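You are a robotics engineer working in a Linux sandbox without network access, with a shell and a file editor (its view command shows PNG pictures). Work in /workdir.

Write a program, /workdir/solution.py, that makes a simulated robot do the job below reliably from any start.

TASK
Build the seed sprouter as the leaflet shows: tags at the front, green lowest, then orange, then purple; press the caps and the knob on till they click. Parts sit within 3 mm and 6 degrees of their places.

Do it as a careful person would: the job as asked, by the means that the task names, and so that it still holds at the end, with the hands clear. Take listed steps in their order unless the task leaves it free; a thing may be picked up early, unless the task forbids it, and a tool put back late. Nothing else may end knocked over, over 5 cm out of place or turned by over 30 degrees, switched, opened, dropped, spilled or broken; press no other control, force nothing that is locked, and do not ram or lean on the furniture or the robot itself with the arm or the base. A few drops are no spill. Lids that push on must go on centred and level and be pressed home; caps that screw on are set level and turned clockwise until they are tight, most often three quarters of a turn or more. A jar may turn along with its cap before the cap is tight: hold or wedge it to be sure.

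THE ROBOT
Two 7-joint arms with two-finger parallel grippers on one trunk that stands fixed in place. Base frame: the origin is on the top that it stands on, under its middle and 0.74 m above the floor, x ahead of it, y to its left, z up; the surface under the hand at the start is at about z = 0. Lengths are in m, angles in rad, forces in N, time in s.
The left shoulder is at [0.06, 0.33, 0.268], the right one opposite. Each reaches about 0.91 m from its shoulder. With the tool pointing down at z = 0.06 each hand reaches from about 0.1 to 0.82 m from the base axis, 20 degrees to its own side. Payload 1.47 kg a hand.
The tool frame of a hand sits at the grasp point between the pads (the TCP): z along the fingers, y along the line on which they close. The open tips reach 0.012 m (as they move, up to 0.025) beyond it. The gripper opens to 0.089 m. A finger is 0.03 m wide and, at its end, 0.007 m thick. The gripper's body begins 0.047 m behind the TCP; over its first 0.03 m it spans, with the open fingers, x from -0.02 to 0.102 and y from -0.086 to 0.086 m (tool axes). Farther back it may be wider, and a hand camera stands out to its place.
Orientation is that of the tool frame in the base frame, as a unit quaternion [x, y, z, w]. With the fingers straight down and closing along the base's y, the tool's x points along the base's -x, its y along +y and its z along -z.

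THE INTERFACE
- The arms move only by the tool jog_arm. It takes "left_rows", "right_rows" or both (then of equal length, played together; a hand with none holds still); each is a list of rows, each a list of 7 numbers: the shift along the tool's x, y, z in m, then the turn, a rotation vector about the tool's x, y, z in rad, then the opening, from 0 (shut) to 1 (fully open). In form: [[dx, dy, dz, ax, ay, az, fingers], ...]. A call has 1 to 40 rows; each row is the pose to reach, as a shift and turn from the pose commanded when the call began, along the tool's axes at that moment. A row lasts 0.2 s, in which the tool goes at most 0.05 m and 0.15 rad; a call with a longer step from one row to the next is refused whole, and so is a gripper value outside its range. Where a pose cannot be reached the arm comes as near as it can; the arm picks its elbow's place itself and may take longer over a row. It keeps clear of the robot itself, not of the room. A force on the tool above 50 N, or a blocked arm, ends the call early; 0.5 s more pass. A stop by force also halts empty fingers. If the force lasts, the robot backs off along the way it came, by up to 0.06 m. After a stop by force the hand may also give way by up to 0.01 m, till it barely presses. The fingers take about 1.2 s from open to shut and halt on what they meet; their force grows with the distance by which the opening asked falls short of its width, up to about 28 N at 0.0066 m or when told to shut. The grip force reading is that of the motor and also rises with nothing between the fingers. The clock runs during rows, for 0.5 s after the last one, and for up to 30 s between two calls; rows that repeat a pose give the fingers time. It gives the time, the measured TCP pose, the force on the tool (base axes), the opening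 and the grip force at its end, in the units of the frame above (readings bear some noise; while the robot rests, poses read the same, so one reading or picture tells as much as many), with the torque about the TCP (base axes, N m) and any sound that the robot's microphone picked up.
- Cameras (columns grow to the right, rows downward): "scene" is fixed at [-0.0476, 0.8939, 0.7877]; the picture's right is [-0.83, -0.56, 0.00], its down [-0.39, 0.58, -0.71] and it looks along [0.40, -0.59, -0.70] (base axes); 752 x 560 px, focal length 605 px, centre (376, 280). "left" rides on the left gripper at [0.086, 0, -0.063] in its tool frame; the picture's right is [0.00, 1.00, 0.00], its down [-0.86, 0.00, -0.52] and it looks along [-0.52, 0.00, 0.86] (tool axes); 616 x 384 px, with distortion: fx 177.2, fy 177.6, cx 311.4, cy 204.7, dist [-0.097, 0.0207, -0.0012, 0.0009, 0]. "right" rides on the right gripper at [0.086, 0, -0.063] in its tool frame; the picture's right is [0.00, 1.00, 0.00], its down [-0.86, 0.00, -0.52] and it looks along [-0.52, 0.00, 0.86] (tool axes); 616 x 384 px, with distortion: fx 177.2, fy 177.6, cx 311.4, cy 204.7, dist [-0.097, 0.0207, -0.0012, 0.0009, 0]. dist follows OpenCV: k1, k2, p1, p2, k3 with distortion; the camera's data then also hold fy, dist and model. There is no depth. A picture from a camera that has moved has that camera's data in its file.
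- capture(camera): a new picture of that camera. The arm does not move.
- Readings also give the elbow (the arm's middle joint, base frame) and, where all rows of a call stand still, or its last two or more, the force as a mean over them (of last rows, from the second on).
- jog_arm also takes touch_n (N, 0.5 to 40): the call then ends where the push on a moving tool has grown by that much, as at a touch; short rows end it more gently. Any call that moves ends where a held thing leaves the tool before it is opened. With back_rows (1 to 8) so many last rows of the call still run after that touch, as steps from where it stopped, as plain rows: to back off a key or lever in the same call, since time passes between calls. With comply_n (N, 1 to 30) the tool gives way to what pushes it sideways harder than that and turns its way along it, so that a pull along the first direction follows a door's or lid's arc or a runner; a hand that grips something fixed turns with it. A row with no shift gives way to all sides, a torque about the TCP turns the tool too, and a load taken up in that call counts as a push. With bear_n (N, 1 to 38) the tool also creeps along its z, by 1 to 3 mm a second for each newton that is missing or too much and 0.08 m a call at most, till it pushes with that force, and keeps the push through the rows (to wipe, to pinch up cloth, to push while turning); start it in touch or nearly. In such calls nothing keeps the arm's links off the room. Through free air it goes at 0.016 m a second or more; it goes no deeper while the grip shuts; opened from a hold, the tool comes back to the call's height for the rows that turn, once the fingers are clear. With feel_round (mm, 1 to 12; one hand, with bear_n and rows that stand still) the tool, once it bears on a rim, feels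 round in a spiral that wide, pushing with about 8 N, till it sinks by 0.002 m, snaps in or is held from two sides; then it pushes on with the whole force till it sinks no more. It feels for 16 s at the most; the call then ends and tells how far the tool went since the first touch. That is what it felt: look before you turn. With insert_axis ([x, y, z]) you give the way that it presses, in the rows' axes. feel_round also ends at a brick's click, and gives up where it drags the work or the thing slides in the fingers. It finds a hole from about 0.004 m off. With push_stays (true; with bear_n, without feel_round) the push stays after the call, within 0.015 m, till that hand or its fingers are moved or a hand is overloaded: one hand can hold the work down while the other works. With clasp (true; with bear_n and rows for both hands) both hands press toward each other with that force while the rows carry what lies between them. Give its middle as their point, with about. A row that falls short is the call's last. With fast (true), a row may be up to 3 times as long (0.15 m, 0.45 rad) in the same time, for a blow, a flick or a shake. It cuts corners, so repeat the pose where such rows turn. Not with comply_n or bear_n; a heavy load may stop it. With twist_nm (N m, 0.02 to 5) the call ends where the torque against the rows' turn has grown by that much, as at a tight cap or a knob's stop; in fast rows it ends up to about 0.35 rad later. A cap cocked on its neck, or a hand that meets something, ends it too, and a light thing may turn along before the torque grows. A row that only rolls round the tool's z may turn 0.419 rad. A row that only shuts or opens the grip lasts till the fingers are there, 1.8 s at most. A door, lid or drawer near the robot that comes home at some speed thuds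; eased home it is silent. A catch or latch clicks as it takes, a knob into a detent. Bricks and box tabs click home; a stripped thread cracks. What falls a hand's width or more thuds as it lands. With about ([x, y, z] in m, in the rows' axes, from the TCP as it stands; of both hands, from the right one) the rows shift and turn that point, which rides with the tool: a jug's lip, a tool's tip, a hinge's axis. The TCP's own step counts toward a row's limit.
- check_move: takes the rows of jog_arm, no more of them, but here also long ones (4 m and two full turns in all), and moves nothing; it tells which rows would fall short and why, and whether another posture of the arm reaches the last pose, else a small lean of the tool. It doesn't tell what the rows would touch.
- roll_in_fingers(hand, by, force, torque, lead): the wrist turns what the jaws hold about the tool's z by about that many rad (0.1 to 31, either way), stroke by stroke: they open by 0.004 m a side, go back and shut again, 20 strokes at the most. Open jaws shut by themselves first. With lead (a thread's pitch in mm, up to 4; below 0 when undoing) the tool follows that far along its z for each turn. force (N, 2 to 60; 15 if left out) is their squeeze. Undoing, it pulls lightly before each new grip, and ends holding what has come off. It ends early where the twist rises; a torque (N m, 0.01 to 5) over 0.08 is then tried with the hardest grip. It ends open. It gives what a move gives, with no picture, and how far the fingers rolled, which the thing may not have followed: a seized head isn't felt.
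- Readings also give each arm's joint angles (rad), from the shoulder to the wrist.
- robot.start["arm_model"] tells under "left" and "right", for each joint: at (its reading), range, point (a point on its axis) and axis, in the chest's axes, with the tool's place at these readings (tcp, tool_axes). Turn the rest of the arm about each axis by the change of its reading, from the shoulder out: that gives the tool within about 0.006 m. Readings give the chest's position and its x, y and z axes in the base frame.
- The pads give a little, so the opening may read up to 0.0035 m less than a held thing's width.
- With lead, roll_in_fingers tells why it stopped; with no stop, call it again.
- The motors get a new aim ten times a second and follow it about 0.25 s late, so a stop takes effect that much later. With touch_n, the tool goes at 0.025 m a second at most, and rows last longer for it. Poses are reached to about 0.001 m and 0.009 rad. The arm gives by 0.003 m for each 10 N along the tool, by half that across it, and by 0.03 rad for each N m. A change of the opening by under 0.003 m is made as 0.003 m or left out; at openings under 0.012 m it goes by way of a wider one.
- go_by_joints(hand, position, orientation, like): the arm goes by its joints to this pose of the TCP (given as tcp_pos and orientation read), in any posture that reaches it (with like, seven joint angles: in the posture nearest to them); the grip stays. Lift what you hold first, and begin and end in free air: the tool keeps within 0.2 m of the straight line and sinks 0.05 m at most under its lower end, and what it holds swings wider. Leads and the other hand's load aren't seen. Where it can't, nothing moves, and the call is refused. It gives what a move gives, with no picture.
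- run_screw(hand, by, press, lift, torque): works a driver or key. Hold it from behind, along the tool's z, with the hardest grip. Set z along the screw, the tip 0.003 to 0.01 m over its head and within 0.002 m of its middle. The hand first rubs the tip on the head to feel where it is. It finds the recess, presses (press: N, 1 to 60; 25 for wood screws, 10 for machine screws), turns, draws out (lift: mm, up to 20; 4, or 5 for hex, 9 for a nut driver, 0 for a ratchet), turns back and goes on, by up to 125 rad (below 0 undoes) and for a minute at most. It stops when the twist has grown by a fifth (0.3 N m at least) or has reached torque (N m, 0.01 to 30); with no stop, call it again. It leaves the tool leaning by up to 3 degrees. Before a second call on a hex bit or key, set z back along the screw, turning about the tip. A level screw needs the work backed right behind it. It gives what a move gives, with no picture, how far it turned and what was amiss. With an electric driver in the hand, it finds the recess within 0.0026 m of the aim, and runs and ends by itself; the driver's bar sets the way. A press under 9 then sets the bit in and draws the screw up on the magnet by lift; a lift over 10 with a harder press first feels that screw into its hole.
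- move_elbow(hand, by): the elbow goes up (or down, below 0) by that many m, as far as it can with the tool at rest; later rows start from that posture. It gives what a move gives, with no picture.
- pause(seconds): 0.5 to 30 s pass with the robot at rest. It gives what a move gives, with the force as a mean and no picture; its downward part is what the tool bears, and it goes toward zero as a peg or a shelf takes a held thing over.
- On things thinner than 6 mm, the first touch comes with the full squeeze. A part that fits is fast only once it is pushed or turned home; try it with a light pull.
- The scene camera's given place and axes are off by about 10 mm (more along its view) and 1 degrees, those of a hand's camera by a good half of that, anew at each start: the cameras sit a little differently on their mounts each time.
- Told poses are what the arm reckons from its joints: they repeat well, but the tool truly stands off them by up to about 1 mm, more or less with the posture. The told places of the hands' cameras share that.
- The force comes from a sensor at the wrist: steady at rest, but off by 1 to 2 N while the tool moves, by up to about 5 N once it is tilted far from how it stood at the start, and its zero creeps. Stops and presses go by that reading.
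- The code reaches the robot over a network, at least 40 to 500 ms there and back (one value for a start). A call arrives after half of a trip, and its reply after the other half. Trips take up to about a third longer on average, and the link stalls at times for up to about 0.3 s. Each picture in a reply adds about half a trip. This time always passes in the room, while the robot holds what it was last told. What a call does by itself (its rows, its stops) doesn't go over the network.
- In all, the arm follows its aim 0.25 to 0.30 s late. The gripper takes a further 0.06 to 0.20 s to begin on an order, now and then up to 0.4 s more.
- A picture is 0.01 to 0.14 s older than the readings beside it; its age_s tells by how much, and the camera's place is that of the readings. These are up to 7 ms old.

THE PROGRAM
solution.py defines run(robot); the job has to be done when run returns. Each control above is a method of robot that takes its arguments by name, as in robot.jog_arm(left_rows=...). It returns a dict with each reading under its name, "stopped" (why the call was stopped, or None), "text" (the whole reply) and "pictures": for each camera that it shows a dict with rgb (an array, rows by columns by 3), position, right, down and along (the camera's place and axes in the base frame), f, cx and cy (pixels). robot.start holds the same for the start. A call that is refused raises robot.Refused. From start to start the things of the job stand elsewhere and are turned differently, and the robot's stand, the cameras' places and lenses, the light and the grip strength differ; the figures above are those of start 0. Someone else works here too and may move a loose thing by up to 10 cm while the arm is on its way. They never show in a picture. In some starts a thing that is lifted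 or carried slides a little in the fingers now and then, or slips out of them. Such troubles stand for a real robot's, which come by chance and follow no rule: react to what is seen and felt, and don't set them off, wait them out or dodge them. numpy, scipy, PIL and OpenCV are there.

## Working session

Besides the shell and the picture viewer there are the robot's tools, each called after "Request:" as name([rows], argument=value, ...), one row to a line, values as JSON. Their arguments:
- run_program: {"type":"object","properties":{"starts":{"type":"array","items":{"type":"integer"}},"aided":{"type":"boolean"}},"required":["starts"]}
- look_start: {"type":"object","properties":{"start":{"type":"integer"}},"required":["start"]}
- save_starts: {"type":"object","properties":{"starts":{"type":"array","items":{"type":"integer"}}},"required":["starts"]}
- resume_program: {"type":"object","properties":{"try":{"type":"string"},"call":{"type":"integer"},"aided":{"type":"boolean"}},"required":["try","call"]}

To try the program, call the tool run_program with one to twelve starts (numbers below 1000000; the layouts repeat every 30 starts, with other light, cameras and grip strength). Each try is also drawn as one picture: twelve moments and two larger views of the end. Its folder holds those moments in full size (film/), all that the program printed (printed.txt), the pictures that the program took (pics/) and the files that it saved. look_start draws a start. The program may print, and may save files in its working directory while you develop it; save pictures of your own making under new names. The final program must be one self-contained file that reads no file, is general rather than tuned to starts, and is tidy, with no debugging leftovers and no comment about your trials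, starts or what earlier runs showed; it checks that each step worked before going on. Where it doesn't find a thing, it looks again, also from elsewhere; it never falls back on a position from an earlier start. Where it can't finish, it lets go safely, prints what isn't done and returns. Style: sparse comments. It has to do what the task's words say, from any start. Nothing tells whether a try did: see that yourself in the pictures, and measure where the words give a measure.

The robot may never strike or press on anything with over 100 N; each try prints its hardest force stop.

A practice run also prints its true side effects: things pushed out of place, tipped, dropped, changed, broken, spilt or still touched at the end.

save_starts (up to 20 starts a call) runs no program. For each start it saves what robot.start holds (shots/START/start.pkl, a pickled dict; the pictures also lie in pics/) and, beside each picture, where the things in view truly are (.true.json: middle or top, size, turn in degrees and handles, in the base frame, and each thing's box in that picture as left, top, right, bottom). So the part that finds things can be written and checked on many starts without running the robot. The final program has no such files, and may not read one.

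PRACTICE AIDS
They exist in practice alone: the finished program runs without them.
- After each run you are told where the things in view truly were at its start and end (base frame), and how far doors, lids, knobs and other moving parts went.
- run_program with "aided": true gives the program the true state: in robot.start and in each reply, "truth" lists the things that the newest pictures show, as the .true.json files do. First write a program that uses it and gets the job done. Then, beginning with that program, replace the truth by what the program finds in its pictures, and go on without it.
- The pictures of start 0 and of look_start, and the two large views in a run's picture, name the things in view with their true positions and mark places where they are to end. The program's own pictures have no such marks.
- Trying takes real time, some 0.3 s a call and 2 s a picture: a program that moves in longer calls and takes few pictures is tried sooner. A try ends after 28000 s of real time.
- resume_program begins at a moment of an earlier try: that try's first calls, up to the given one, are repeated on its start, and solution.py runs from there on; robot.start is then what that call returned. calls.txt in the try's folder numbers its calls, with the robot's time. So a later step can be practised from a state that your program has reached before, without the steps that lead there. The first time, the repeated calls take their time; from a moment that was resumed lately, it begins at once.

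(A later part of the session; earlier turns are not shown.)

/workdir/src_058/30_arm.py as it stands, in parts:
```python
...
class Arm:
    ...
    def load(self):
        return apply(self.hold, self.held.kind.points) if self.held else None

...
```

View /workdir/v/a.png

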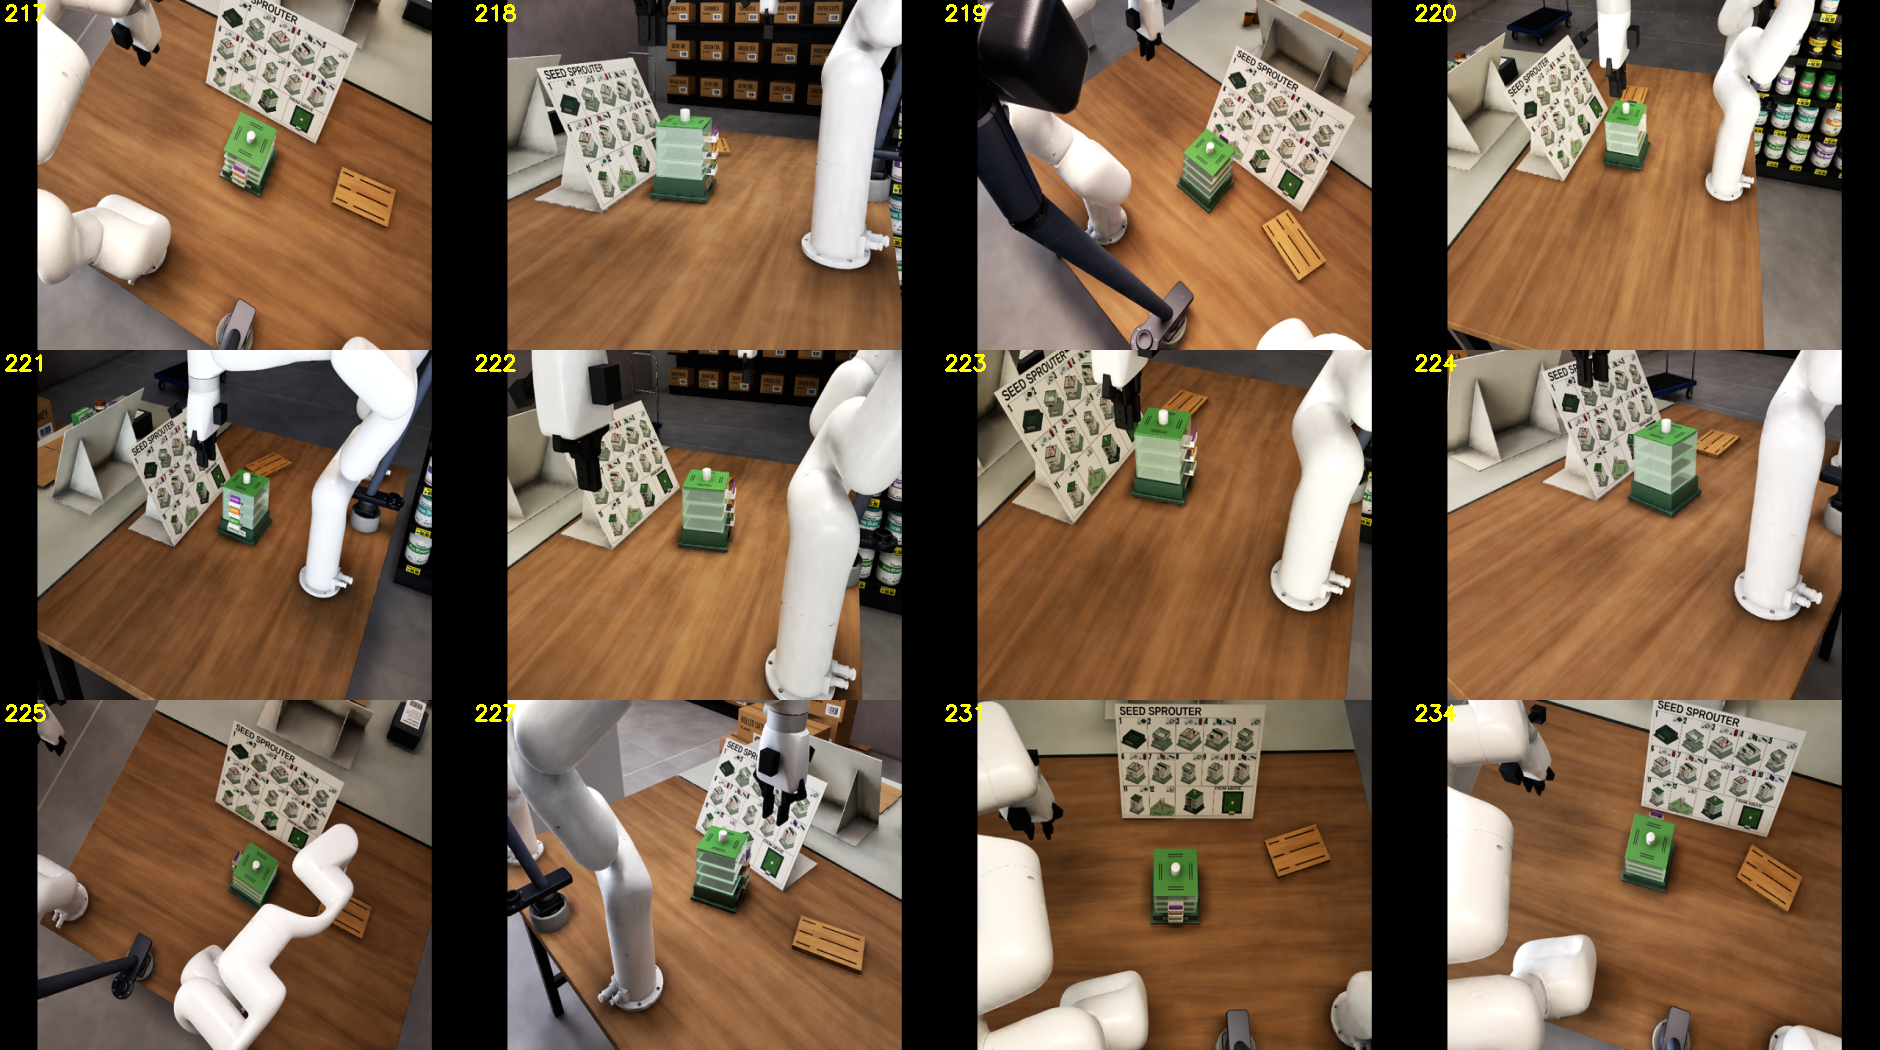

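Request:
run_program(starts=[228,229,230,232,233,235,236,237,238,239,240,256])

```text
start 228: the program ran to its end; ended at 1375 s after 645 calls; force stops 0; side effects: none; picture: runs/059_start228/film.png
truly, at the start (base frame, m): sprouter basin middle [0.322, -0.048, 0.023], turned -7.0 degrees; sprouting tray middle [0.22, 0.191, 0.021], turned 90.0 degrees; seed sieve middle [0.104, -0.15, 0.014], turned 27.0 degrees; sieve divider middle [0.401, -0.457, 0.017], turned -67.0 degrees; mung tag middle [0.441, -0.346, 0.019], turned -67.0 degrees; sprouting tray middle [0.388, 0.125, 0.021], turned -90.0 degrees; seed sieve middle [0.374, -0.206, 0.014], turned -99.0 degrees; sieve divider middle [0.438, -0.442, 0.017], turned -67.0 degrees; lentil tag middle [0.367, -0.377, 0.019], turned -67.0 degrees; seed sieve middle [0.233, -0.367, 0.014], turned -97.0 degrees; sieve divider middle [0.474, -0.426, 0.017], turned -67.0 degrees; radish tag middle [0.404, -0.361, 0.019], turned -67.0 degrees; sprouting tray middle [0.273, 0.357, 0.021], turned -48.0 degrees; sprouter lid middle [0.554, 0.272, 0.013], turned 93.0 degrees; siphon cap middle [0.261, -0.265, 0.008], turned -90.0 degrees; siphon cap middle [0.158, 0.06, 0.008], turned 5.0 degrees
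truly, at the end (base frame, m): sprouter basin middle [0.322, -0.048, 0.023], turned -7.0 degrees; sprouting tray middle [0.32, -0.059, 0.095], turned -7.0 degrees; seed sieve middle [0.323, -0.048, 0.092], turned -7.0 degrees; mung tag middle [0.312, -0.125, 0.064], turned -7.0 degrees; sprouting tray middle [0.32, -0.06, 0.06], turned -7.0 degrees; seed sieve middle [0.322, -0.047, 0.057], turned -7.0 degrees; lentil tag middle [0.312, -0.124, 0.099], turned -7.0 degrees; seed sieve middle [0.322, -0.047, 0.127], turned -7.0 degrees; radish tag middle [0.312, -0.124, 0.134], turned -7.0 degrees; sprouting tray middle [0.32, -0.059, 0.13], turned -7.0 degrees; sprouter lid middle [0.322, -0.046, 0.157], turned 83.0 degrees; lid knob middle [0.322, -0.046, 0.167], turned 122.0 degrees; slotted parts board middle [0.428, -0.418, 0.007], turned -67.0 degrees
Setback: the fingers met something above the cap.
Setback: the right arm did not arrive (None).
Setback: the fingers met something above the cap.
Setback: the fingers met something above the cap.
The sprouter is built.

start 229: the program ran to its end; ended at 1477 s after 676 calls; force stops 0; side effects: none; picture: runs/059_start229/film.png
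truly, at the start (base frame, m): sprouter basin middle [0.388, 0.095, 0.023], turned -49.0 degrees; sprouting tray middle [0.323, 0.276, 0.021], turned 138.0 degrees; seed sieve middle [0.229, 0.033, 0.014], turned -127.0 degrees; sieve divider middle [0.142, -0.216, 0.017], turned -126.0 degrees; mung tag middle [0.258, -0.193, 0.019], turned -126.0 degrees; sprouting tray middle [0.543, 0.164, 0.021], turned -138.0 degrees; seed sieve middle [0.294, -0.088, 0.014], turned -128.0 degrees; sieve divider middle [0.174, -0.24, 0.017], turned -126.0 degrees; lentil tag middle [0.193, -0.146, 0.019], turned -126.0 degrees; seed sieve middle [0.089, 0.094, 0.014], turned -154.0 degrees; sieve divider middle [0.206, -0.263, 0.017], turned -126.0 degrees; radish tag middle [0.225, -0.169, 0.019], turned -126.0 degrees; sprouting tray middle [0.466, 0.467, 0.021], turned -63.0 degrees; sprouter lid middle [0.683, 0.439, 0.013], turned -147.0 degrees; siphon cap middle [0.421, -0.049, 0.008], turned -58.0 degrees; siphon cap middle [0.653, 0.189, 0.008], turned 164.0 degrees
truly, at the end (base frame, m): sprouter basin middle [0.388, 0.095, 0.023], turned -49.0 degrees; sprouting tray middle [0.38, 0.087, 0.095], turned -49.0 degrees; seed sieve middle [0.388, 0.095, 0.057], turned -49.0 degrees; sieve divider middle [0.388, 0.095, 0.06], turned 131.0 degrees; mung tag middle [0.33, 0.044, 0.064], turned 131.0 degrees; sprouting tray middle [0.379, 0.087, 0.06], turned -49.0 degrees; seed sieve middle [0.388, 0.095, 0.092], turned -49.0 degrees; sieve divider middle [0.388, 0.095, 0.095], turned 131.0 degrees; lentil tag middle [0.33, 0.044, 0.099], turned -49.0 degrees; seed sieve middle [0.389, 0.094, 0.127], turned -49.0 degrees; sieve divider middle [0.389, 0.094, 0.13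], turned 131.0 degrees; radish tag middle [0.331, 0.043, 0.134], turned 131.0 degrees; sprouting tray middle [0.379, 0.086, 0.13], turned -49.0 degrees; sprouter lid middle [0.388, 0.094, 0.157], turned 131.0 degrees; siphon cap middle [0.426, 0.092, 0.126], turned 154.0 degrees; lid knob middle [0.388, 0.094, 0.167], turned 134.0 degrees
Setback: the cap left the fingers.
Setback: the cap left the fingers.
Setback: the tray left the fingers.
Setback: the divider left the fingers.
The sprouter is built.

start 230: the program ran to its end; ended at 1838 s after 810 calls; force stops 0; side effects: none; picture: runs/059_start230/film.png
truly, at the start (base frame, m): sprouter basin middle [0.41, -0.05, 0.023], turned -90.0 degrees; sprouting tray middle [0.236, 0.116, 0.021], turned -109.0 degrees; seed sieve middle [0.162, -0.186, 0.014], turned -61.0 degrees; sieve divider middle [0.52, -0.438, 0.017], turned -88.0 degrees; mung tag middle [0.596, -0.348, 0.019], turned -88.0 degrees; sprouting tray middle [0.489, 0.121, 0.021], turned -89.0 degrees; seed sieve middle [0.506, -0.197, 0.014], turned -93.0 degrees; sieve divider middle [0.559, -0.436, 0.017], turned -88.0 degrees; lentil tag middle [0.516, -0.351, 0.019], turned -88.0 degrees; seed sieve middle [0.312, -0.311, 0.014], turned -75.0 degrees; sieve divider middle [0.599, -0.435, 0.017], turned -88.0 degrees; radish tag middle [0.556, -0.349, 0.019], turned -88.0 degrees; sprouting tray middle [0.347, 0.337, 0.021], turned -20.0 degrees; sprouter lid middle [0.511, 0.27, 0.013], turned 93.0 degrees; siphon cap middle [0.284, -0.034, 0.008], turned 117.0 degrees; siphon cap middle [0.331, -0.155, 0.008], turned -142.0 degrees
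truly, at the end (base frame, m): sprouter basin middle [0.41, -0.05, 0.023], turned -90.0 degrees; sprouting tray middle [0.397, -0.05, 0.095], turned -90.0 degrees; seed sieve middle [0.41, -0.05, 0.127], turned -90.0 degrees; mung tag middle [0.332, -0.05, 0.064], turned -90.0 degrees; sprouting tray middle [0.397, -0.05, 0.06], turned -90.0 degrees; seed sieve middle [0.411, -0.05, 0.057], turned -90.0 degrees; lentil tag middle [0.332, -0.05, 0.099], turned -90.0 degrees; seed sieve middle [0.41, -0.05, 0.092], turned -90.0 degrees; sieve divider middle [0.414, -0.075, 0.13], turned -26.0 degrees; radish tag middle [0.331, -0.05, 0.134], turned -90.0 degrees; sprouting tray middle [0.397, -0.05, 0.13], turned -90.0 degrees; sprouter lid middle [0.511, 0.27, 0.013], turned 93.0 degrees; siphon cap middle [0.436, -0.075, 0.091], turned -22.0 degrees; siphon cap middle [0.435, -0.075, 0.126], turned 79.0 degrees; lid knob middle [0.225, 0.0, 0.012], turned -69.0 degrees; slotted parts board middle [0.555, -0.418, 0.007], turned -88.0 degrees
Setback: the cap had slid off the pads.
Setback: the cap left the fingers.
Setback: the tray is not where it was.
Setback: the divider left the fingers.
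Setback: no way to take the divider.
Setback: no way to take the divider.
Setback: no way to take the divider.
Setback: no way to take the divider.
Setback: the divider left the fingers.
Setback: no way to take the divider.
Setback: no way to take the divider.
Setback: the fingers met something above the divider.
Setback: the fingers met something above the divider.
Setback: the fingers missed the divider.
Setback: no way to take the divider.
Setback: no way to take the divider.
Setback: no way to take the divider.
Setback: no way to take the divider.
Setback: no way to take the divider.
Setback: no way to take the divider.
Setback: no way to take the divider.
Setback: no way to take the divider.
Setback: no way to take the divider.
Setback: no way to take the divider.
Setback: no way to take the divider.
Setback: no way to take the divider.
Setback: no way to take the divider.
Setback: no way to take the divider.
Setback: no way to take the divider.
Stopped: the divider could not be brought to its seat. Not done: divider, lid, knob.

start 232: the program ran to its end; ended at 1388 s after 598 calls; force stops 0; side effects: none; picture: runs/059_start232/film.png
truly, at the start (base frame, m): sprouter basin middle [0.389, 0.224, 0.023], turned -91.0 degrees; sprouting tray middle [0.215, 0.34, 0.021], turned -103.0 degrees; seed sieve middle [0.162, 0.093, 0.014], turned -157.0 degrees; sieve divider middle [0.416, -0.131, 0.017], turned -101.0 degrees; mung tag middle [0.51, -0.06, 0.019], turned -101.0 degrees; sprouting tray middle [0.459, 0.473, 0.021], turned -91.0 degrees; seed sieve middle [0.338, 0.078, 0.014], turned -94.0 degrees; sieve divider middle [0.455, -0.138, 0.017], turned -101.0 degrees; lentil tag middle [0.432, -0.045, 0.019], turned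 -101.0 degrees; seed sieve middle [0.303, -0.091, 0.014], turned -122.0 degrees; sieve divider middle [0.494, -0.145, 0.017], turned -101.0 degrees; radish tag middle [0.471, -0.053, 0.019], turned -101.0 degrees; sprouting tray middle [0.167, 0.548, 0.021], turned -124.0 degrees; sprouter lid middle [0.496, 0.657, 0.013], turned -159.0 degrees; siphon cap middle [0.517, 0.35, 0.008], turned -136.0 degrees; siphon cap middle [0.266, 0.227, 0.008], turned -78.0 degrees
truly, at the end (base frame, m): sprouter basin middle [0.389, 0.224, 0.023], turned -91.0 degrees; sprouting tray middle [0.376, 0.224, 0.06], turned -91.0 degrees; seed sieve middle [0.389, 0.225, 0.092], turned -91.0 degrees; mung tag middle [0.311, 0.225, 0.064], turned -91.0 degrees; sprouting tray middle [0.376, 0.224, 0.095], turned -91.0 degrees; seed sieve middle [0.389, 0.225, 0.057], turned -91.0 degrees; sieve divider middle [0.389, 0.225, 0.095], turned -91.0 degrees; lentil tag middle [0.311, 0.225, 0.099], turned -91.0 degrees; seed sieve middle [0.39, 0.224, 0.127], turned -91.0 degrees; sieve divider middle [0.39, 0.224, 0.13], turned -91.0 degrees; radish tag middle [0.311, 0.226, 0.134], turned -91.0 degrees; sprouting tray middle [0.377, 0.224, 0.13], turned -91.0 degrees; sprouter lid middle [0.389, 0.225, 0.157], turned 179.0 degrees; siphon cap middle [0.415, 0.198, 0.126], turned -105.0 degrees; siphon cap middle [0.414, 0.198, 0.056], turned 159.0 degrees; siphon cap middle [0.415, 0.198, 0.091], turned 160.0 degrees
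Setback: a tray close by had to be found again.
Setback: the lid left the fingers.
The sprouter is built.

start 233: the program ran to its end; ended at 1251 s after 572 calls; force stops 0; side effects: none; picture: runs/059_start233/film.png
truly, at the start (base frame, m): sprouter basin middle [0.382, 0.112, 0.023], turned -128.0 degrees; sprouting tray middle [0.33, 0.414, 0.021], turned -161.0 degrees; seed sieve middle [0.196, 0.01, 0.014], turned 46.0 degrees; sieve divider middle [0.152, -0.23, 0.017], turned -141.0 degrees; mung tag middle [0.27, -0.239, 0.019], turned -141.0 degrees; sprouting tray middle [0.586, 0.188, 0.021], turned -121.0 degrees; seed sieve middle [0.327, -0.1, 0.014], turned -135.0 degrees; sieve divider middle [0.177, -0.262, 0.017], turned -141.0 degrees; lentil tag middle [0.22, -0.176, 0.019], turned -141.0 degrees; seed sieve middle [0.067, -0.135, 0.014], turned -18.0 degrees; sieve divider middle [0.202, -0.293, 0.017], turned -141.0 degrees; radish tag middle [0.245, -0.207, 0.019], turned -141.0 degrees; sprouting tray middle [0.484, 0.531, 0.021], turned 38.0 degrees; sprouter lid middle [0.706, 0.384, 0.013], turned 162.0 degrees; siphon cap middle [0.51, 0.071, 0.008], turned -11.0 degrees; siphon cap middle [0.538, 0.339, 0.008], turned 121.0 degrees
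truly, at the end (base frame, m): sprouter basin middle [0.382, 0.112, 0.023], turned -128.0 degrees; sprouting tray middle [0.373, 0.121, 0.095], turned -128.0 degrees; seed sieve middle [0.383, 0.112, 0.057], turned -128.0 degrees; sieve divider middle [0.383, 0.112, 0.06], turned -128.0 degrees; mung tag middle [0.322, 0.161, 0.064], turned -128.0 degrees; sprouting tray middle [0.373, 0.12, 0.06], turned -128.0 degrees; seed sieve middle [0.382, 0.113, 0.092], turned -128.0 degrees; sieve divider middle [0.382, 0.113, 0.095], turned -129.0 degrees; lentil tag middle [0.321, 0.161, 0.099], turned -128.0 degrees; seed sieve middle [0.382, 0.113, 0.127], turned -128.0 degrees; sieve divider middle [0.382, 0.113, 0.13], turned -128.0 degrees; radish tag middle [0.321, 0.162, 0.134], turned -128.0 degrees; sprouting tray middle [0.373, 0.121, 0.13], turned -128.0 degrees; sprouter lid middle [0.382, 0.113, 0.157], turned 52.0 degrees; siphon cap middle [0.387, 0.077, 0.126], turned 175.0 degrees; lid knob middle [0.382, 0.113, 0.167], turned 105.0 degrees
The sprouter is built.

start 235: the program ran to its end; ended at 1393 s after 636 calls; force stops 0; side effects: none; picture: runs/059_start235/film.png
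truly, at the start (base frame, m): sprouter basin middle [0.471, 0.157, 0.023], turned 2.0 degrees; sprouting tray middle [0.199, 0.251, 0.021], turned -100.0 degrees; seed sieve middle [0.294, 0.009, 0.014], turned -82.0 degrees; sieve divider middle [0.417, -0.239, 0.017], turned -103.0 degrees; mung tag middle [0.514, -0.172, 0.019], turned -103.0 degrees; sprouting tray middle [0.487, 0.323, 0.021], turned -80.0 degrees; seed sieve middle [0.468, -0.025, 0.014], turned 43.0 degrees; sieve divider middle [0.456, -0.248, 0.017], turned -103.0 degrees; lentil tag middle [0.436, -0.154, 0.019], turned -103.0 degrees; seed sieve middle [0.306, -0.15, 0.014], turned -95.0 degrees; sieve divider middle [0.495, -0.257, 0.017], turned -103.0 degrees; radish tag middle [0.475, -0.163, 0.019], turned -103.0 degrees; sprouting tray middle [0.204, 0.431, 0.021], turned -112.0 degrees; sprouter lid middle [0.521, 0.492, 0.013], turned -28.0 degrees; siphon cap middle [0.345, 0.194, 0.008], turned -11.0 degrees; siphon cap middle [0.304, 0.122, 0.008], turned -79.0 degrees
truly, at the end (base frame, m): sprouter basin middle [0.471, 0.157, 0.023], turned 2.0 degrees; sprouting tray middle [0.471, 0.144, 0.095], turned 2.0 degrees; seed sieve middle [0.471, 0.156, 0.092], turned 2.0 degrees; mung tag middle [0.474, 0.079, 0.064], turned -178.0 degrees; sprouting tray middle [0.472, 0.144, 0.06], turned 2.0 degrees; seed sieve middle [0.471, 0.157, 0.057], turned 2.0 degrees; lentil tag middle [0.474, 0.079, 0.099], turned -178.0 degrees; seed sieve middle [0.471, 0.157, 0.127], turned 2.0 degrees; radish tag middle [0.474, 0.079, 0.134], turned 2.0 degrees; sprouting tray middle [0.471, 0.144, 0.13], turned 2.0 degrees; sprouter lid middle [0.47, 0.157, 0.157], turned 92.0 degrees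; lid knob middle [0.47, 0.157, 0.167], turned -30.0 degrees; slotted parts board middle [0.462, -0.224, 0.007], turned -103.0 degrees
Setback: the cap left the fingers.
Setback: the cap left the fingers.
The sprouter is built.

start 236: the program ran to its end; ended at 1590 s after 599 calls; force stops 0; side effects: none; picture: runs/059_start236/film.png
truly, at the start (base frame, m): sprouter basin middle [0.41, 0.05, 0.023], turned -90.0 degrees; sprouting tray middle [0.266, 0.237, 0.021], turned 0.0 degrees; seed sieve middle [0.32, -0.128, 0.014], turned -104.0 degrees; sieve divider middle [0.496, -0.34, 0.017], turned -101.0 degrees; mung tag middle [0.591, -0.27, 0.019], turned -101.0 degrees; sprouting tray middle [0.443, 0.227, 0.021], turned -79.0 degrees; seed sieve middle [0.467, -0.115, 0.014], turned -82.0 degrees; sieve divider middle [0.535, -0.347, 0.017], turned -101.0 degrees; lentil tag middle [0.513, -0.254, 0.019], turned -101.0 degrees; seed sieve middle [0.366, -0.27, 0.014], turned -70.0 degrees; sieve divider middle [0.575, -0.355, 0.017], turned -101.0 degrees; radish tag middle [0.552, -0.262, 0.019], turned -101.0 degrees; sprouting tray middle [0.215, 0.456, 0.021], turned 92.0 degrees; sprouter lid middle [0.621, 0.4, 0.013], turned 123.0 degrees; siphon cap middle [0.247, 0.139, 0.008], turned -11.0 degrees; siphon cap middle [0.297, -0.028, 0.008], turned 120.0 degrees
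truly, at the end (base frame, m): sprouter basin middle [0.41, 0.05, 0.023], turned -90.0 degrees; sprouting tray middle [0.398, 0.05, 0.095], turned -90.0 degrees; seed sieve middle [0.411, 0.05, 0.092], turned -90.0 degrees; mung tag middle [0.333, 0.05, 0.064], turned 90.0 degrees; sprouting tray middle [0.398, 0.05, 0.06], turned -90.0 degrees; seed sieve middle [0.411, 0.05, 0.057], turned -90.0 degrees; lentil tag middle [0.333, 0.05, 0.099], turned 90.0 degrees; seed sieve middle [0.41, 0.05, 0.127], turned -90.0 degrees; radish tag middle [0.332, 0.05, 0.134], turned 90.0 degrees; sprouting tray middle [0.398, 0.05, 0.13], turned -90.0 degrees; sprouter lid middle [0.41, 0.05, 0.157], turned 90.0 degrees; siphon cap middle [0.437, 0.024, 0.056], turned 158.0 degrees; siphon cap middle [0.436, 0.024, 0.091], turned -158.0 degrees; siphon cap middle [0.436, 0.024, 0.126], turned -20.0 degrees; lid knob middle [0.41, 0.05, 0.167], turned 13.0 degrees; slotted parts board middle [0.54, -0.323, 0.007], turned -101.0 degrees
Setback: the cap is not where it was.
Setback: the tray is not where it was.
The sprouter is built.

start 237: the program ran to its end; ended at 1035 s after 511 calls; force stops 0; side effects: none; picture: runs/059_start237/film.png
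truly, at the start (base frame, m): sprouter basin middle [0.391, 0.037, 0.023], turned -85.0 degrees; sprouting tray middle [0.306, 0.222, 0.021], turned -89.0 degrees; seed sieve middle [0.315, -0.115, 0.014], turned -90.0 degrees; sieve divider middle [0.395, -0.348, 0.017], turned -104.0 degrees; mung tag middle [0.494, -0.283, 0.019], turned -104.0 degrees; sprouting tray middle [0.486, 0.258, 0.021], turned -98.0 degrees; seed sieve middle [0.455, -0.128, 0.014], turned -82.0 degrees; sieve divider middle [0.434, -0.358, 0.017], turned -104.0 degrees; lentil tag middle [0.417, -0.264, 0.019], turned -104.0 degrees; seed sieve middle [0.152, -0.062, 0.014], turned 173.0 degrees; sieve divider middle [0.473, -0.368, 0.017], turned -104.0 degrees; radish tag middle [0.456, -0.274, 0.019], turned -104.0 degrees; sprouting tray middle [0.236, 0.464, 0.021], turned 68.0 degrees; sprouter lid middle [0.443, 0.414, 0.013], turned -163.0 degrees; siphon cap middle [0.326, -0.231, 0.008], turned 114.0 degrees; siphon cap middle [0.195, 0.041, 0.008], turned -92.0 degrees
truly, at the end (base frame, m): sprouter basin middle [0.391, 0.037, 0.023], turned -85.0 degrees; sprouting tray middle [0.379, 0.036, 0.06], turned -85.0 degrees; seed sieve middle [0.392, 0.037, 0.057], turned -85.0 degrees; sieve divider middle [0.392, 0.036, 0.06], turned -86.0 degrees; mung tag middle [0.314, 0.03, 0.064], turned 95.0 degrees; sprouting tray middle [0.379, 0.036, 0.095], turned -85.0 degrees; seed sieve middle [0.392, 0.037, 0.092], turned -85.0 degrees; sieve divider middle [0.392, 0.037, 0.095], turned -85.0 degrees; lentil tag middle [0.314, 0.031, 0.099], turned 94.0 degrees; seed sieve middle [0.392, 0.037, 0.127], turned -85.0 degrees; sieve divider middle [0.392, 0.037, 0.13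], turned -85.0 degrees; radish tag middle [0.314, 0.03, 0.134], turned 95.0 degrees; sprouting tray middle [0.379, 0.036, 0.13], turned -85.0 degrees; sprouter lid middle [0.391, 0.036, 0.157], turned 95.0 degrees; siphon cap middle [0.42, 0.013, 0.126], turned 160.0 degrees; siphon cap middle [0.42, 0.013, 0.091], turned -178.0 degrees
Setback: the sieve is not where it was.
The sprouter is built.

start 238: the program ran to its end; ended at 1332 s after 565 calls; force stops 0; side effects: none; picture: runs/059_start238/film.png
truly, at the start (base frame, m): sprouter basin middle [0.417, 0.254, 0.023], turned -93.0 degrees; sprouting tray middle [0.258, 0.408, 0.021], turned 89.0 degrees; seed sieve middle [0.315, 0.085, 0.014], turned -90.0 degrees; sieve divider middle [0.42, -0.078, 0.017], turned -107.0 degrees; mung tag middle [0.522, -0.019, 0.019], turned -107.0 degrees; sprouting tray middle [0.481, 0.462, 0.021], turned -96.0 degrees; seed sieve middle [0.478, 0.104, 0.014], turned 86.0 degrees; sieve divider middle [0.458, -0.09, 0.017], turned -107.0 degrees; lentil tag middle [0.446, 0.005, 0.019], turned -107.0 degrees; seed sieve middle [0.269, -0.094, 0.014], turned -74.0 degrees; sieve divider middle [0.497, -0.102, 0.017], turned -107.0 degrees; radish tag middle [0.484, -0.007, 0.019], turned -107.0 degrees; sprouting tray middle [0.218, 0.612, 0.021], turned -150.0 degrees; sprouter lid middle [0.397, 0.654, 0.013], turned 157.0 degrees; siphon cap middle [0.195, 0.295, 0.008], turned 58.0 degrees; siphon cap middle [0.195, 0.13, 0.008], turned 14.0 degrees
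truly, at the end (base frame, m): sprouter basin middle [0.417, 0.254, 0.023], turned -93.0 degrees; sprouting tray middle [0.405, 0.254, 0.095], turned -93.0 degrees; seed sieve middle [0.418, 0.254, 0.092], turned -93.0 degrees; sieve divider middle [0.417, 0.254, 0.06], turned -93.0 degrees; mung tag middle [0.34, 0.258, 0.064], turned -93.0 degrees; sprouting tray middle [0.405, 0.255, 0.06], turned -93.0 degrees; seed sieve middle [0.417, 0.254, 0.057], turned -93.0 degrees; sieve divider middle [0.418, 0.254, 0.095], turned -93.0 degrees; lentil tag middle [0.34, 0.258, 0.099], turned -93.0 degrees; seed sieve middle [0.417, 0.254, 0.127], turned -93.0 degrees; sieve divider middle [0.417, 0.254, 0.13], turned -93.0 degrees; radish tag middle [0.34, 0.257, 0.134], turned -93.0 degrees; sprouting tray middle [0.405, 0.254, 0.13], turned -93.0 degrees; sprouter lid middle [0.417, 0.253, 0.157], turned 87.0 degrees; siphon cap middle [0.442, 0.227, 0.056], turned 142.0 degrees; siphon cap middle [0.442, 0.226, 0.091], turned -118.0 degrees
The sprouter is built.

start 239: the program ran to its end; ended at 1319 s after 555 calls; force stops 0; side effects: none; picture: runs/059_start239/film.png
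truly, at the start (base frame, m): sprouter basin middle [0.5, -0.06, 0.023], turned 180.0 degrees; sprouting tray middle [0.641, 0.132, 0.021], turned -165.0 degrees; seed sieve middle [0.369, 0.191, 0.014], turned 55.0 degrees; sieve divider middle [0.169, -0.064, 0.017], turned 173.0 degrees; mung tag middle [0.246, -0.153, 0.019], turned 173.0 degrees; sprouting tray middle [0.711, -0.07, 0.021], turned -154.0 degrees; seed sieve middle [0.171, -0.245, 0.014], turned 86.0 degrees; sieve divider middle [0.165, -0.103, 0.017], turned 173.0 degrees; lentil tag middle [0.256, -0.074, 0.019], turned 173.0 degrees; seed sieve middle [0.182, 0.047, 0.014], turned -157.0 degrees; sieve divider middle [0.16, -0.143, 0.017], turned 173.0 degrees; radish tag middle [0.251, -0.114, 0.019], turned 173.0 degrees; sprouting tray middle [0.83, 0.153, 0.021], turned 92.0 degrees; sprouter lid middle [0.872, -0.161, 0.013], turned 1.0 degrees; siphon cap middle [0.355, 0.011, 0.008], turned -107.0 degrees; siphon cap middle [0.443, -0.168, 0.008], turned -164.0 degrees
truly, at the end (base frame, m): sprouter basin middle [0.5, -0.06, 0.023], turned -180.0 degrees; sprouting tray middle [0.501, -0.049, 0.095], turned -180.0 degrees; seed sieve middle [0.501, -0.061, 0.057], turned -180.0 degrees; mung tag middle [0.5, 0.017, 0.064], turned 180.0 degrees; sprouting tray middle [0.501, -0.048, 0.06], turned -180.0 degrees; seed sieve middle [0.501, -0.061, 0.127], turned -180.0 degrees; lentil tag middle [0.501, 0.017, 0.099], turned 0.0 degrees; seed sieve middle [0.502, -0.062, 0.092], turned -180.0 degrees; radish tag middle [0.501, 0.017, 0.134], turned -180.0 degrees; sprouting tray middle [0.502, -0.049, 0.13], turned 180.0 degrees; sprouter lid middle [0.502, -0.061, 0.157],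 turned 90.0 degrees; siphon cap middle [0.476, -0.087, 0.126], turned 60.0 degrees; lid knob middle [0.502, -0.061, 0.167], turned 139.0 degrees; leaflet middle [0.519, -0.339, 0.133], turned 178.0 degrees; leaflet middle [0.52, -0.692, 0.133], turned 0.0 degrees
Setback: the sieve does not go in.
The sprouter is built.

start 240: the program ran to its end; ended at 1489 s after 608 calls; force stops 0; side effects: none; picture: runs/059_start240/film.png
truly, at the start (base frame, m): sprouter basin middle [0.382, 0.185, 0.023], turned -173.0 degrees; sprouting tray middle [0.248, 0.37, 0.021], turned -93.0 degrees; seed sieve middle [0.26, 0.033, 0.014], turned -96.0 degrees; sieve divider middle [0.386, -0.23, 0.017], turned -72.0 degrees; mung tag middle [0.434, -0.122, 0.019], turned -72.0 degrees; sprouting tray middle [0.417, 0.385, 0.021], turned -180.0 degrees; seed sieve middle [0.425, 0.017, 0.014], turned -96.0 degrees; sieve divider middle [0.424, -0.217, 0.017], turned -72.0 degrees; lentil tag middle [0.359, -0.147, 0.019], turned -72.0 degrees; seed sieve middle [0.197, -0.127, 0.014], turned -104.0 degrees; sieve divider middle [0.462, -0.204, 0.017], turned -72.0 degrees; radish tag middle [0.397, -0.135, 0.019], turned -72.0 degrees; sprouting tray middle [0.233, 0.563, 0.021], turned -90.0 degrees; sprouter lid middle [0.42, 0.595, 0.013], turned 66.0 degrees; siphon cap middle [0.236, 0.219, 0.008], turned -57.0 degrees; siphon cap middle [0.217, 0.152, 0.008], turned 169.0 degrees
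truly, at the end (base frame, m): sprouter basin middle [0.382, 0.185, 0.023], turned -173.0 degrees; sprouting tray middle [0.382, 0.197, 0.095], turned -173.0 degrees; seed sieve middle [0.384, 0.184, 0.092], turned -173.0 degrees; sieve divider middle [0.383, 0.185, 0.13], turned -173.0 degrees; sprouting tray middle [0.381, 0.197, 0.06], turned -173.0 degrees; seed sieve middle [0.383, 0.185, 0.057], turned -173.0 degrees; seed sieve middle [0.384, 0.185, 0.127], turned -173.0 degrees; radish tag middle [0.374, 0.262, 0.134], turned 6.0 degrees; sprouting tray middle [0.382, 0.197, 0.13], turned -173.0 degrees; sprouter lid middle [0.383, 0.185, 0.157], turned 7.0 degrees; siphon cap middle [0.36, 0.155, 0.091], turned 128.0 degrees; siphon cap middle [0.36, 0.156, 0.056], turned 129.0 degrees; siphon cap middle [0.361, 0.155, 0.126], turned 26.0 degrees; lid knob middle [0.383, 0.185, 0.167], turned 89.0 degrees; leaflet middle [0.597, 0.23, 0.133], turned -91.0 degrees; slotted parts board middle [0.416, -0.194, 0.007], turned -71.0 degrees
Setback: the cap had slid off the pads.
Setback: the cap left the fingers.
The sprouter is built.

start 256: the program ran to its end; ended at 1334 s after 614 calls; force stops 0; side effects: none; picture: runs/059_start256/film.png
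truly, at the start (base frame, m): sprouter basin middle [0.399, 0.141, 0.023], turned -85.0 degrees; sprouting tray middle [0.331, 0.322, 0.021], turned -14.0 degrees; seed sieve middle [0.291, -0.014, 0.014], turned 102.0 degrees; sieve divider middle [0.417, -0.203, 0.017], turned -93.0 degrees; mung tag middle [0.501, -0.12, 0.019], turned -93.0 degrees; sprouting tray middle [0.498, 0.346, 0.021], turned -93.0 degrees; seed sieve middle [0.465, -0.015, 0.014], turned -90.0 degrees; sieve divider middle [0.457, -0.205, 0.017], turned -93.0 degrees; lentil tag middle [0.421, -0.116, 0.019], turned -93.0 degrees; seed sieve middle [0.279, -0.171, 0.014], turned -119.0 degrees; sieve divider middle [0.497, -0.207, 0.017], turned -93.0 degrees; radish tag middle [0.461, -0.118, 0.019], turned -93.0 degrees; sprouting tray middle [0.297, 0.501, 0.021], turned -94.0 degrees; sprouter lid middle [0.586, 0.523, 0.013], turned 99.0 degrees; siphon cap middle [0.211, 0.256, 0.008], turned 44.0 degrees; siphon cap middle [0.199, 0.075, 0.008], turned 101.0 degrees
truly, at the end (base frame, m): sprouter basin middle [0.399, 0.141, 0.023], turned -85.0 degrees; sprouting tray middle [0.387, 0.14, 0.06], turned -85.0 degrees; seed sieve middle [0.4, 0.142, 0.092], turned -85.0 degrees; sieve divider middle [0.449, -0.121, 0.015], turned -92.0 degrees; mung tag middle [0.322, 0.135, 0.064], turned -85.0 degrees; sprouting tray middle [0.387, 0.141, 0.095], turned -85.0 degrees; seed sieve middle [0.4, 0.142, 0.057], turned -85.0 degrees; sieve divider middle [0.4, 0.142, 0.06], turned -85.0 degrees; lentil tag middle [0.322, 0.135, 0.099], turned 95.0 degrees; seed sieve middle [0.401, 0.141, 0.127], turned -85.0 degrees; radish tag middle [0.465, -0.118, 0.019], turned -92.0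 degrees; sprouting tray middle [0.387, 0.14, 0.13], turned -85.0 degrees; sprouter lid middle [0.586, 0.523, 0.013], turned 99.0 degrees; siphon cap middle [0.428, 0.118, 0.091], turned -126.0 degrees; siphon cap middle [0.428, 0.117, 0.126], turned 150.0 degrees; siphon cap middle [0.428, 0.117, 0.056], turned -130.0 degrees
Setback: the divider left the fingers.
Setback: no way to take the divider.
Setback: no way to take the divider.
Setback: no way to take the divider.
Setback: no way to take the divider.
Setback: no way to take the divider.
Setback: no way to take the divider.
Setback: no way to take the divider.
Setback: no way to take the divider.
Setback: no way to take the divider.
Setback: the divider is not where it was.
Setback: the divider left the fingers.
Setback: the sieve left the fingers.
Setback: no way to take the purple tag.
Setback: no way to take the purple tag.
Setback: no way to take the purple tag.
Setback: no way to take the purple tag.
Setback: no way to take the purple tag.
Setback: no way to take the purple tag.
Setback: no way to take the purple tag.
Setback: no way to take the purple tag.
Setback: no way to take the purple tag.
Setback: no way to take the purple tag.
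Setback: no way to take the purple tag.
Setback: no way to take the purple tag.
Setback: no way to take the purple tag.
Setback: no way to take the purple tag.
Setback: no way to take the purple tag.
Setback: no way to take the purple tag.
Setback: no way to take the purple tag.
Setback: no way to take the purple tag.
Setback: no way to take the purple tag.
Setback: no way to take the purple tag.
Setback: no way to take the purple tag.
Setback: no way to take the purple tag.
Setback: no way to take the purple tag.
Setback: no way to take the purple tag.
Setback: no way to take the purple tag.
Setback: no way to take the purple tag.
Setback: no way to take the purple tag.
Setback: no way to take the purple tag.
Setback: no way to take the purple tag.
Setback: no way to take the purple tag.
Stopped: the purple tag could not be brought to its seat. Not done: purple tag, divider, lid, knob.
```

```bash
cd /workdir && cat > tcrop.py <<'E'
import cv2,json,glob,sys,numpy as np
d='runs/'+sys.argv[1];a,b=int(sys.argv[2]),int(sys.argv[3]);C=np.array([float(x) for x in sys.argv[4:7]]);R=float(sys.argv[7]);st=int(sys.argv[8]) if len(sys.argv)>8 else 1
ims=[];N=200
for f in sorted(glob.glob(d+'/pics/*_[lr]*.png'),key=lambda f:int(f.split('/')[-1].split('_')[0])):
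    n=int(f.split('/')[-1].split('_')[0])
    if not a<=n<=b: continue
    j=json.load(open(f[:-3]+'json'));g=np.linspace(R,-R,N)
    P=C+np.stack([*np.meshgrid(g,g,indexing='ij'),np.zeros((N,N))],-1)
    q=(P-j['position'])@np.array([j['right'],j['down'],j['along']]).T
    v=j['position']-C
    if q[N//2,N//2,2]<.03 or np.hypot(*v[:2])>v[2]*.9: continue
    uv=cv2.projectPoints(q.reshape(-1,3),np.zeros(3),np.zeros(3),np.array([[j['f'],0,j['cx']],[0,j['fy'],j['cy']],[0,0,1]]),np.array(j['dist']))[0].reshape(N,N,2)
    im=cv2.remap(cv2.imread(f),np.float32(uv),None,cv2.INTER_CUBIC);cv2.putText(im,'%d'%n,(2,14),0,.55,(0,0,255),2);ims.append(im)
print(len(ims));ims=ims[::st][-18:];ims+=[ims[0]*0]*(-len(ims)%6)
cv2.imwrite('v/a.png',np.vstack([np.hstack(ims[i:i+6]) for i in range(0,len(ims),6)]))
E
python3 tcrop.py 059_start230 690 900 0.41 -0.05 0.135 0.075 3; cp v/a.png v/b.png; python3 tcrop.py 059_start256 250 900 0.455 -0.15 0.015 0.1 4; ls runs/059_start230/pics | tail -1
```

```text
41
42
869_right.png
```

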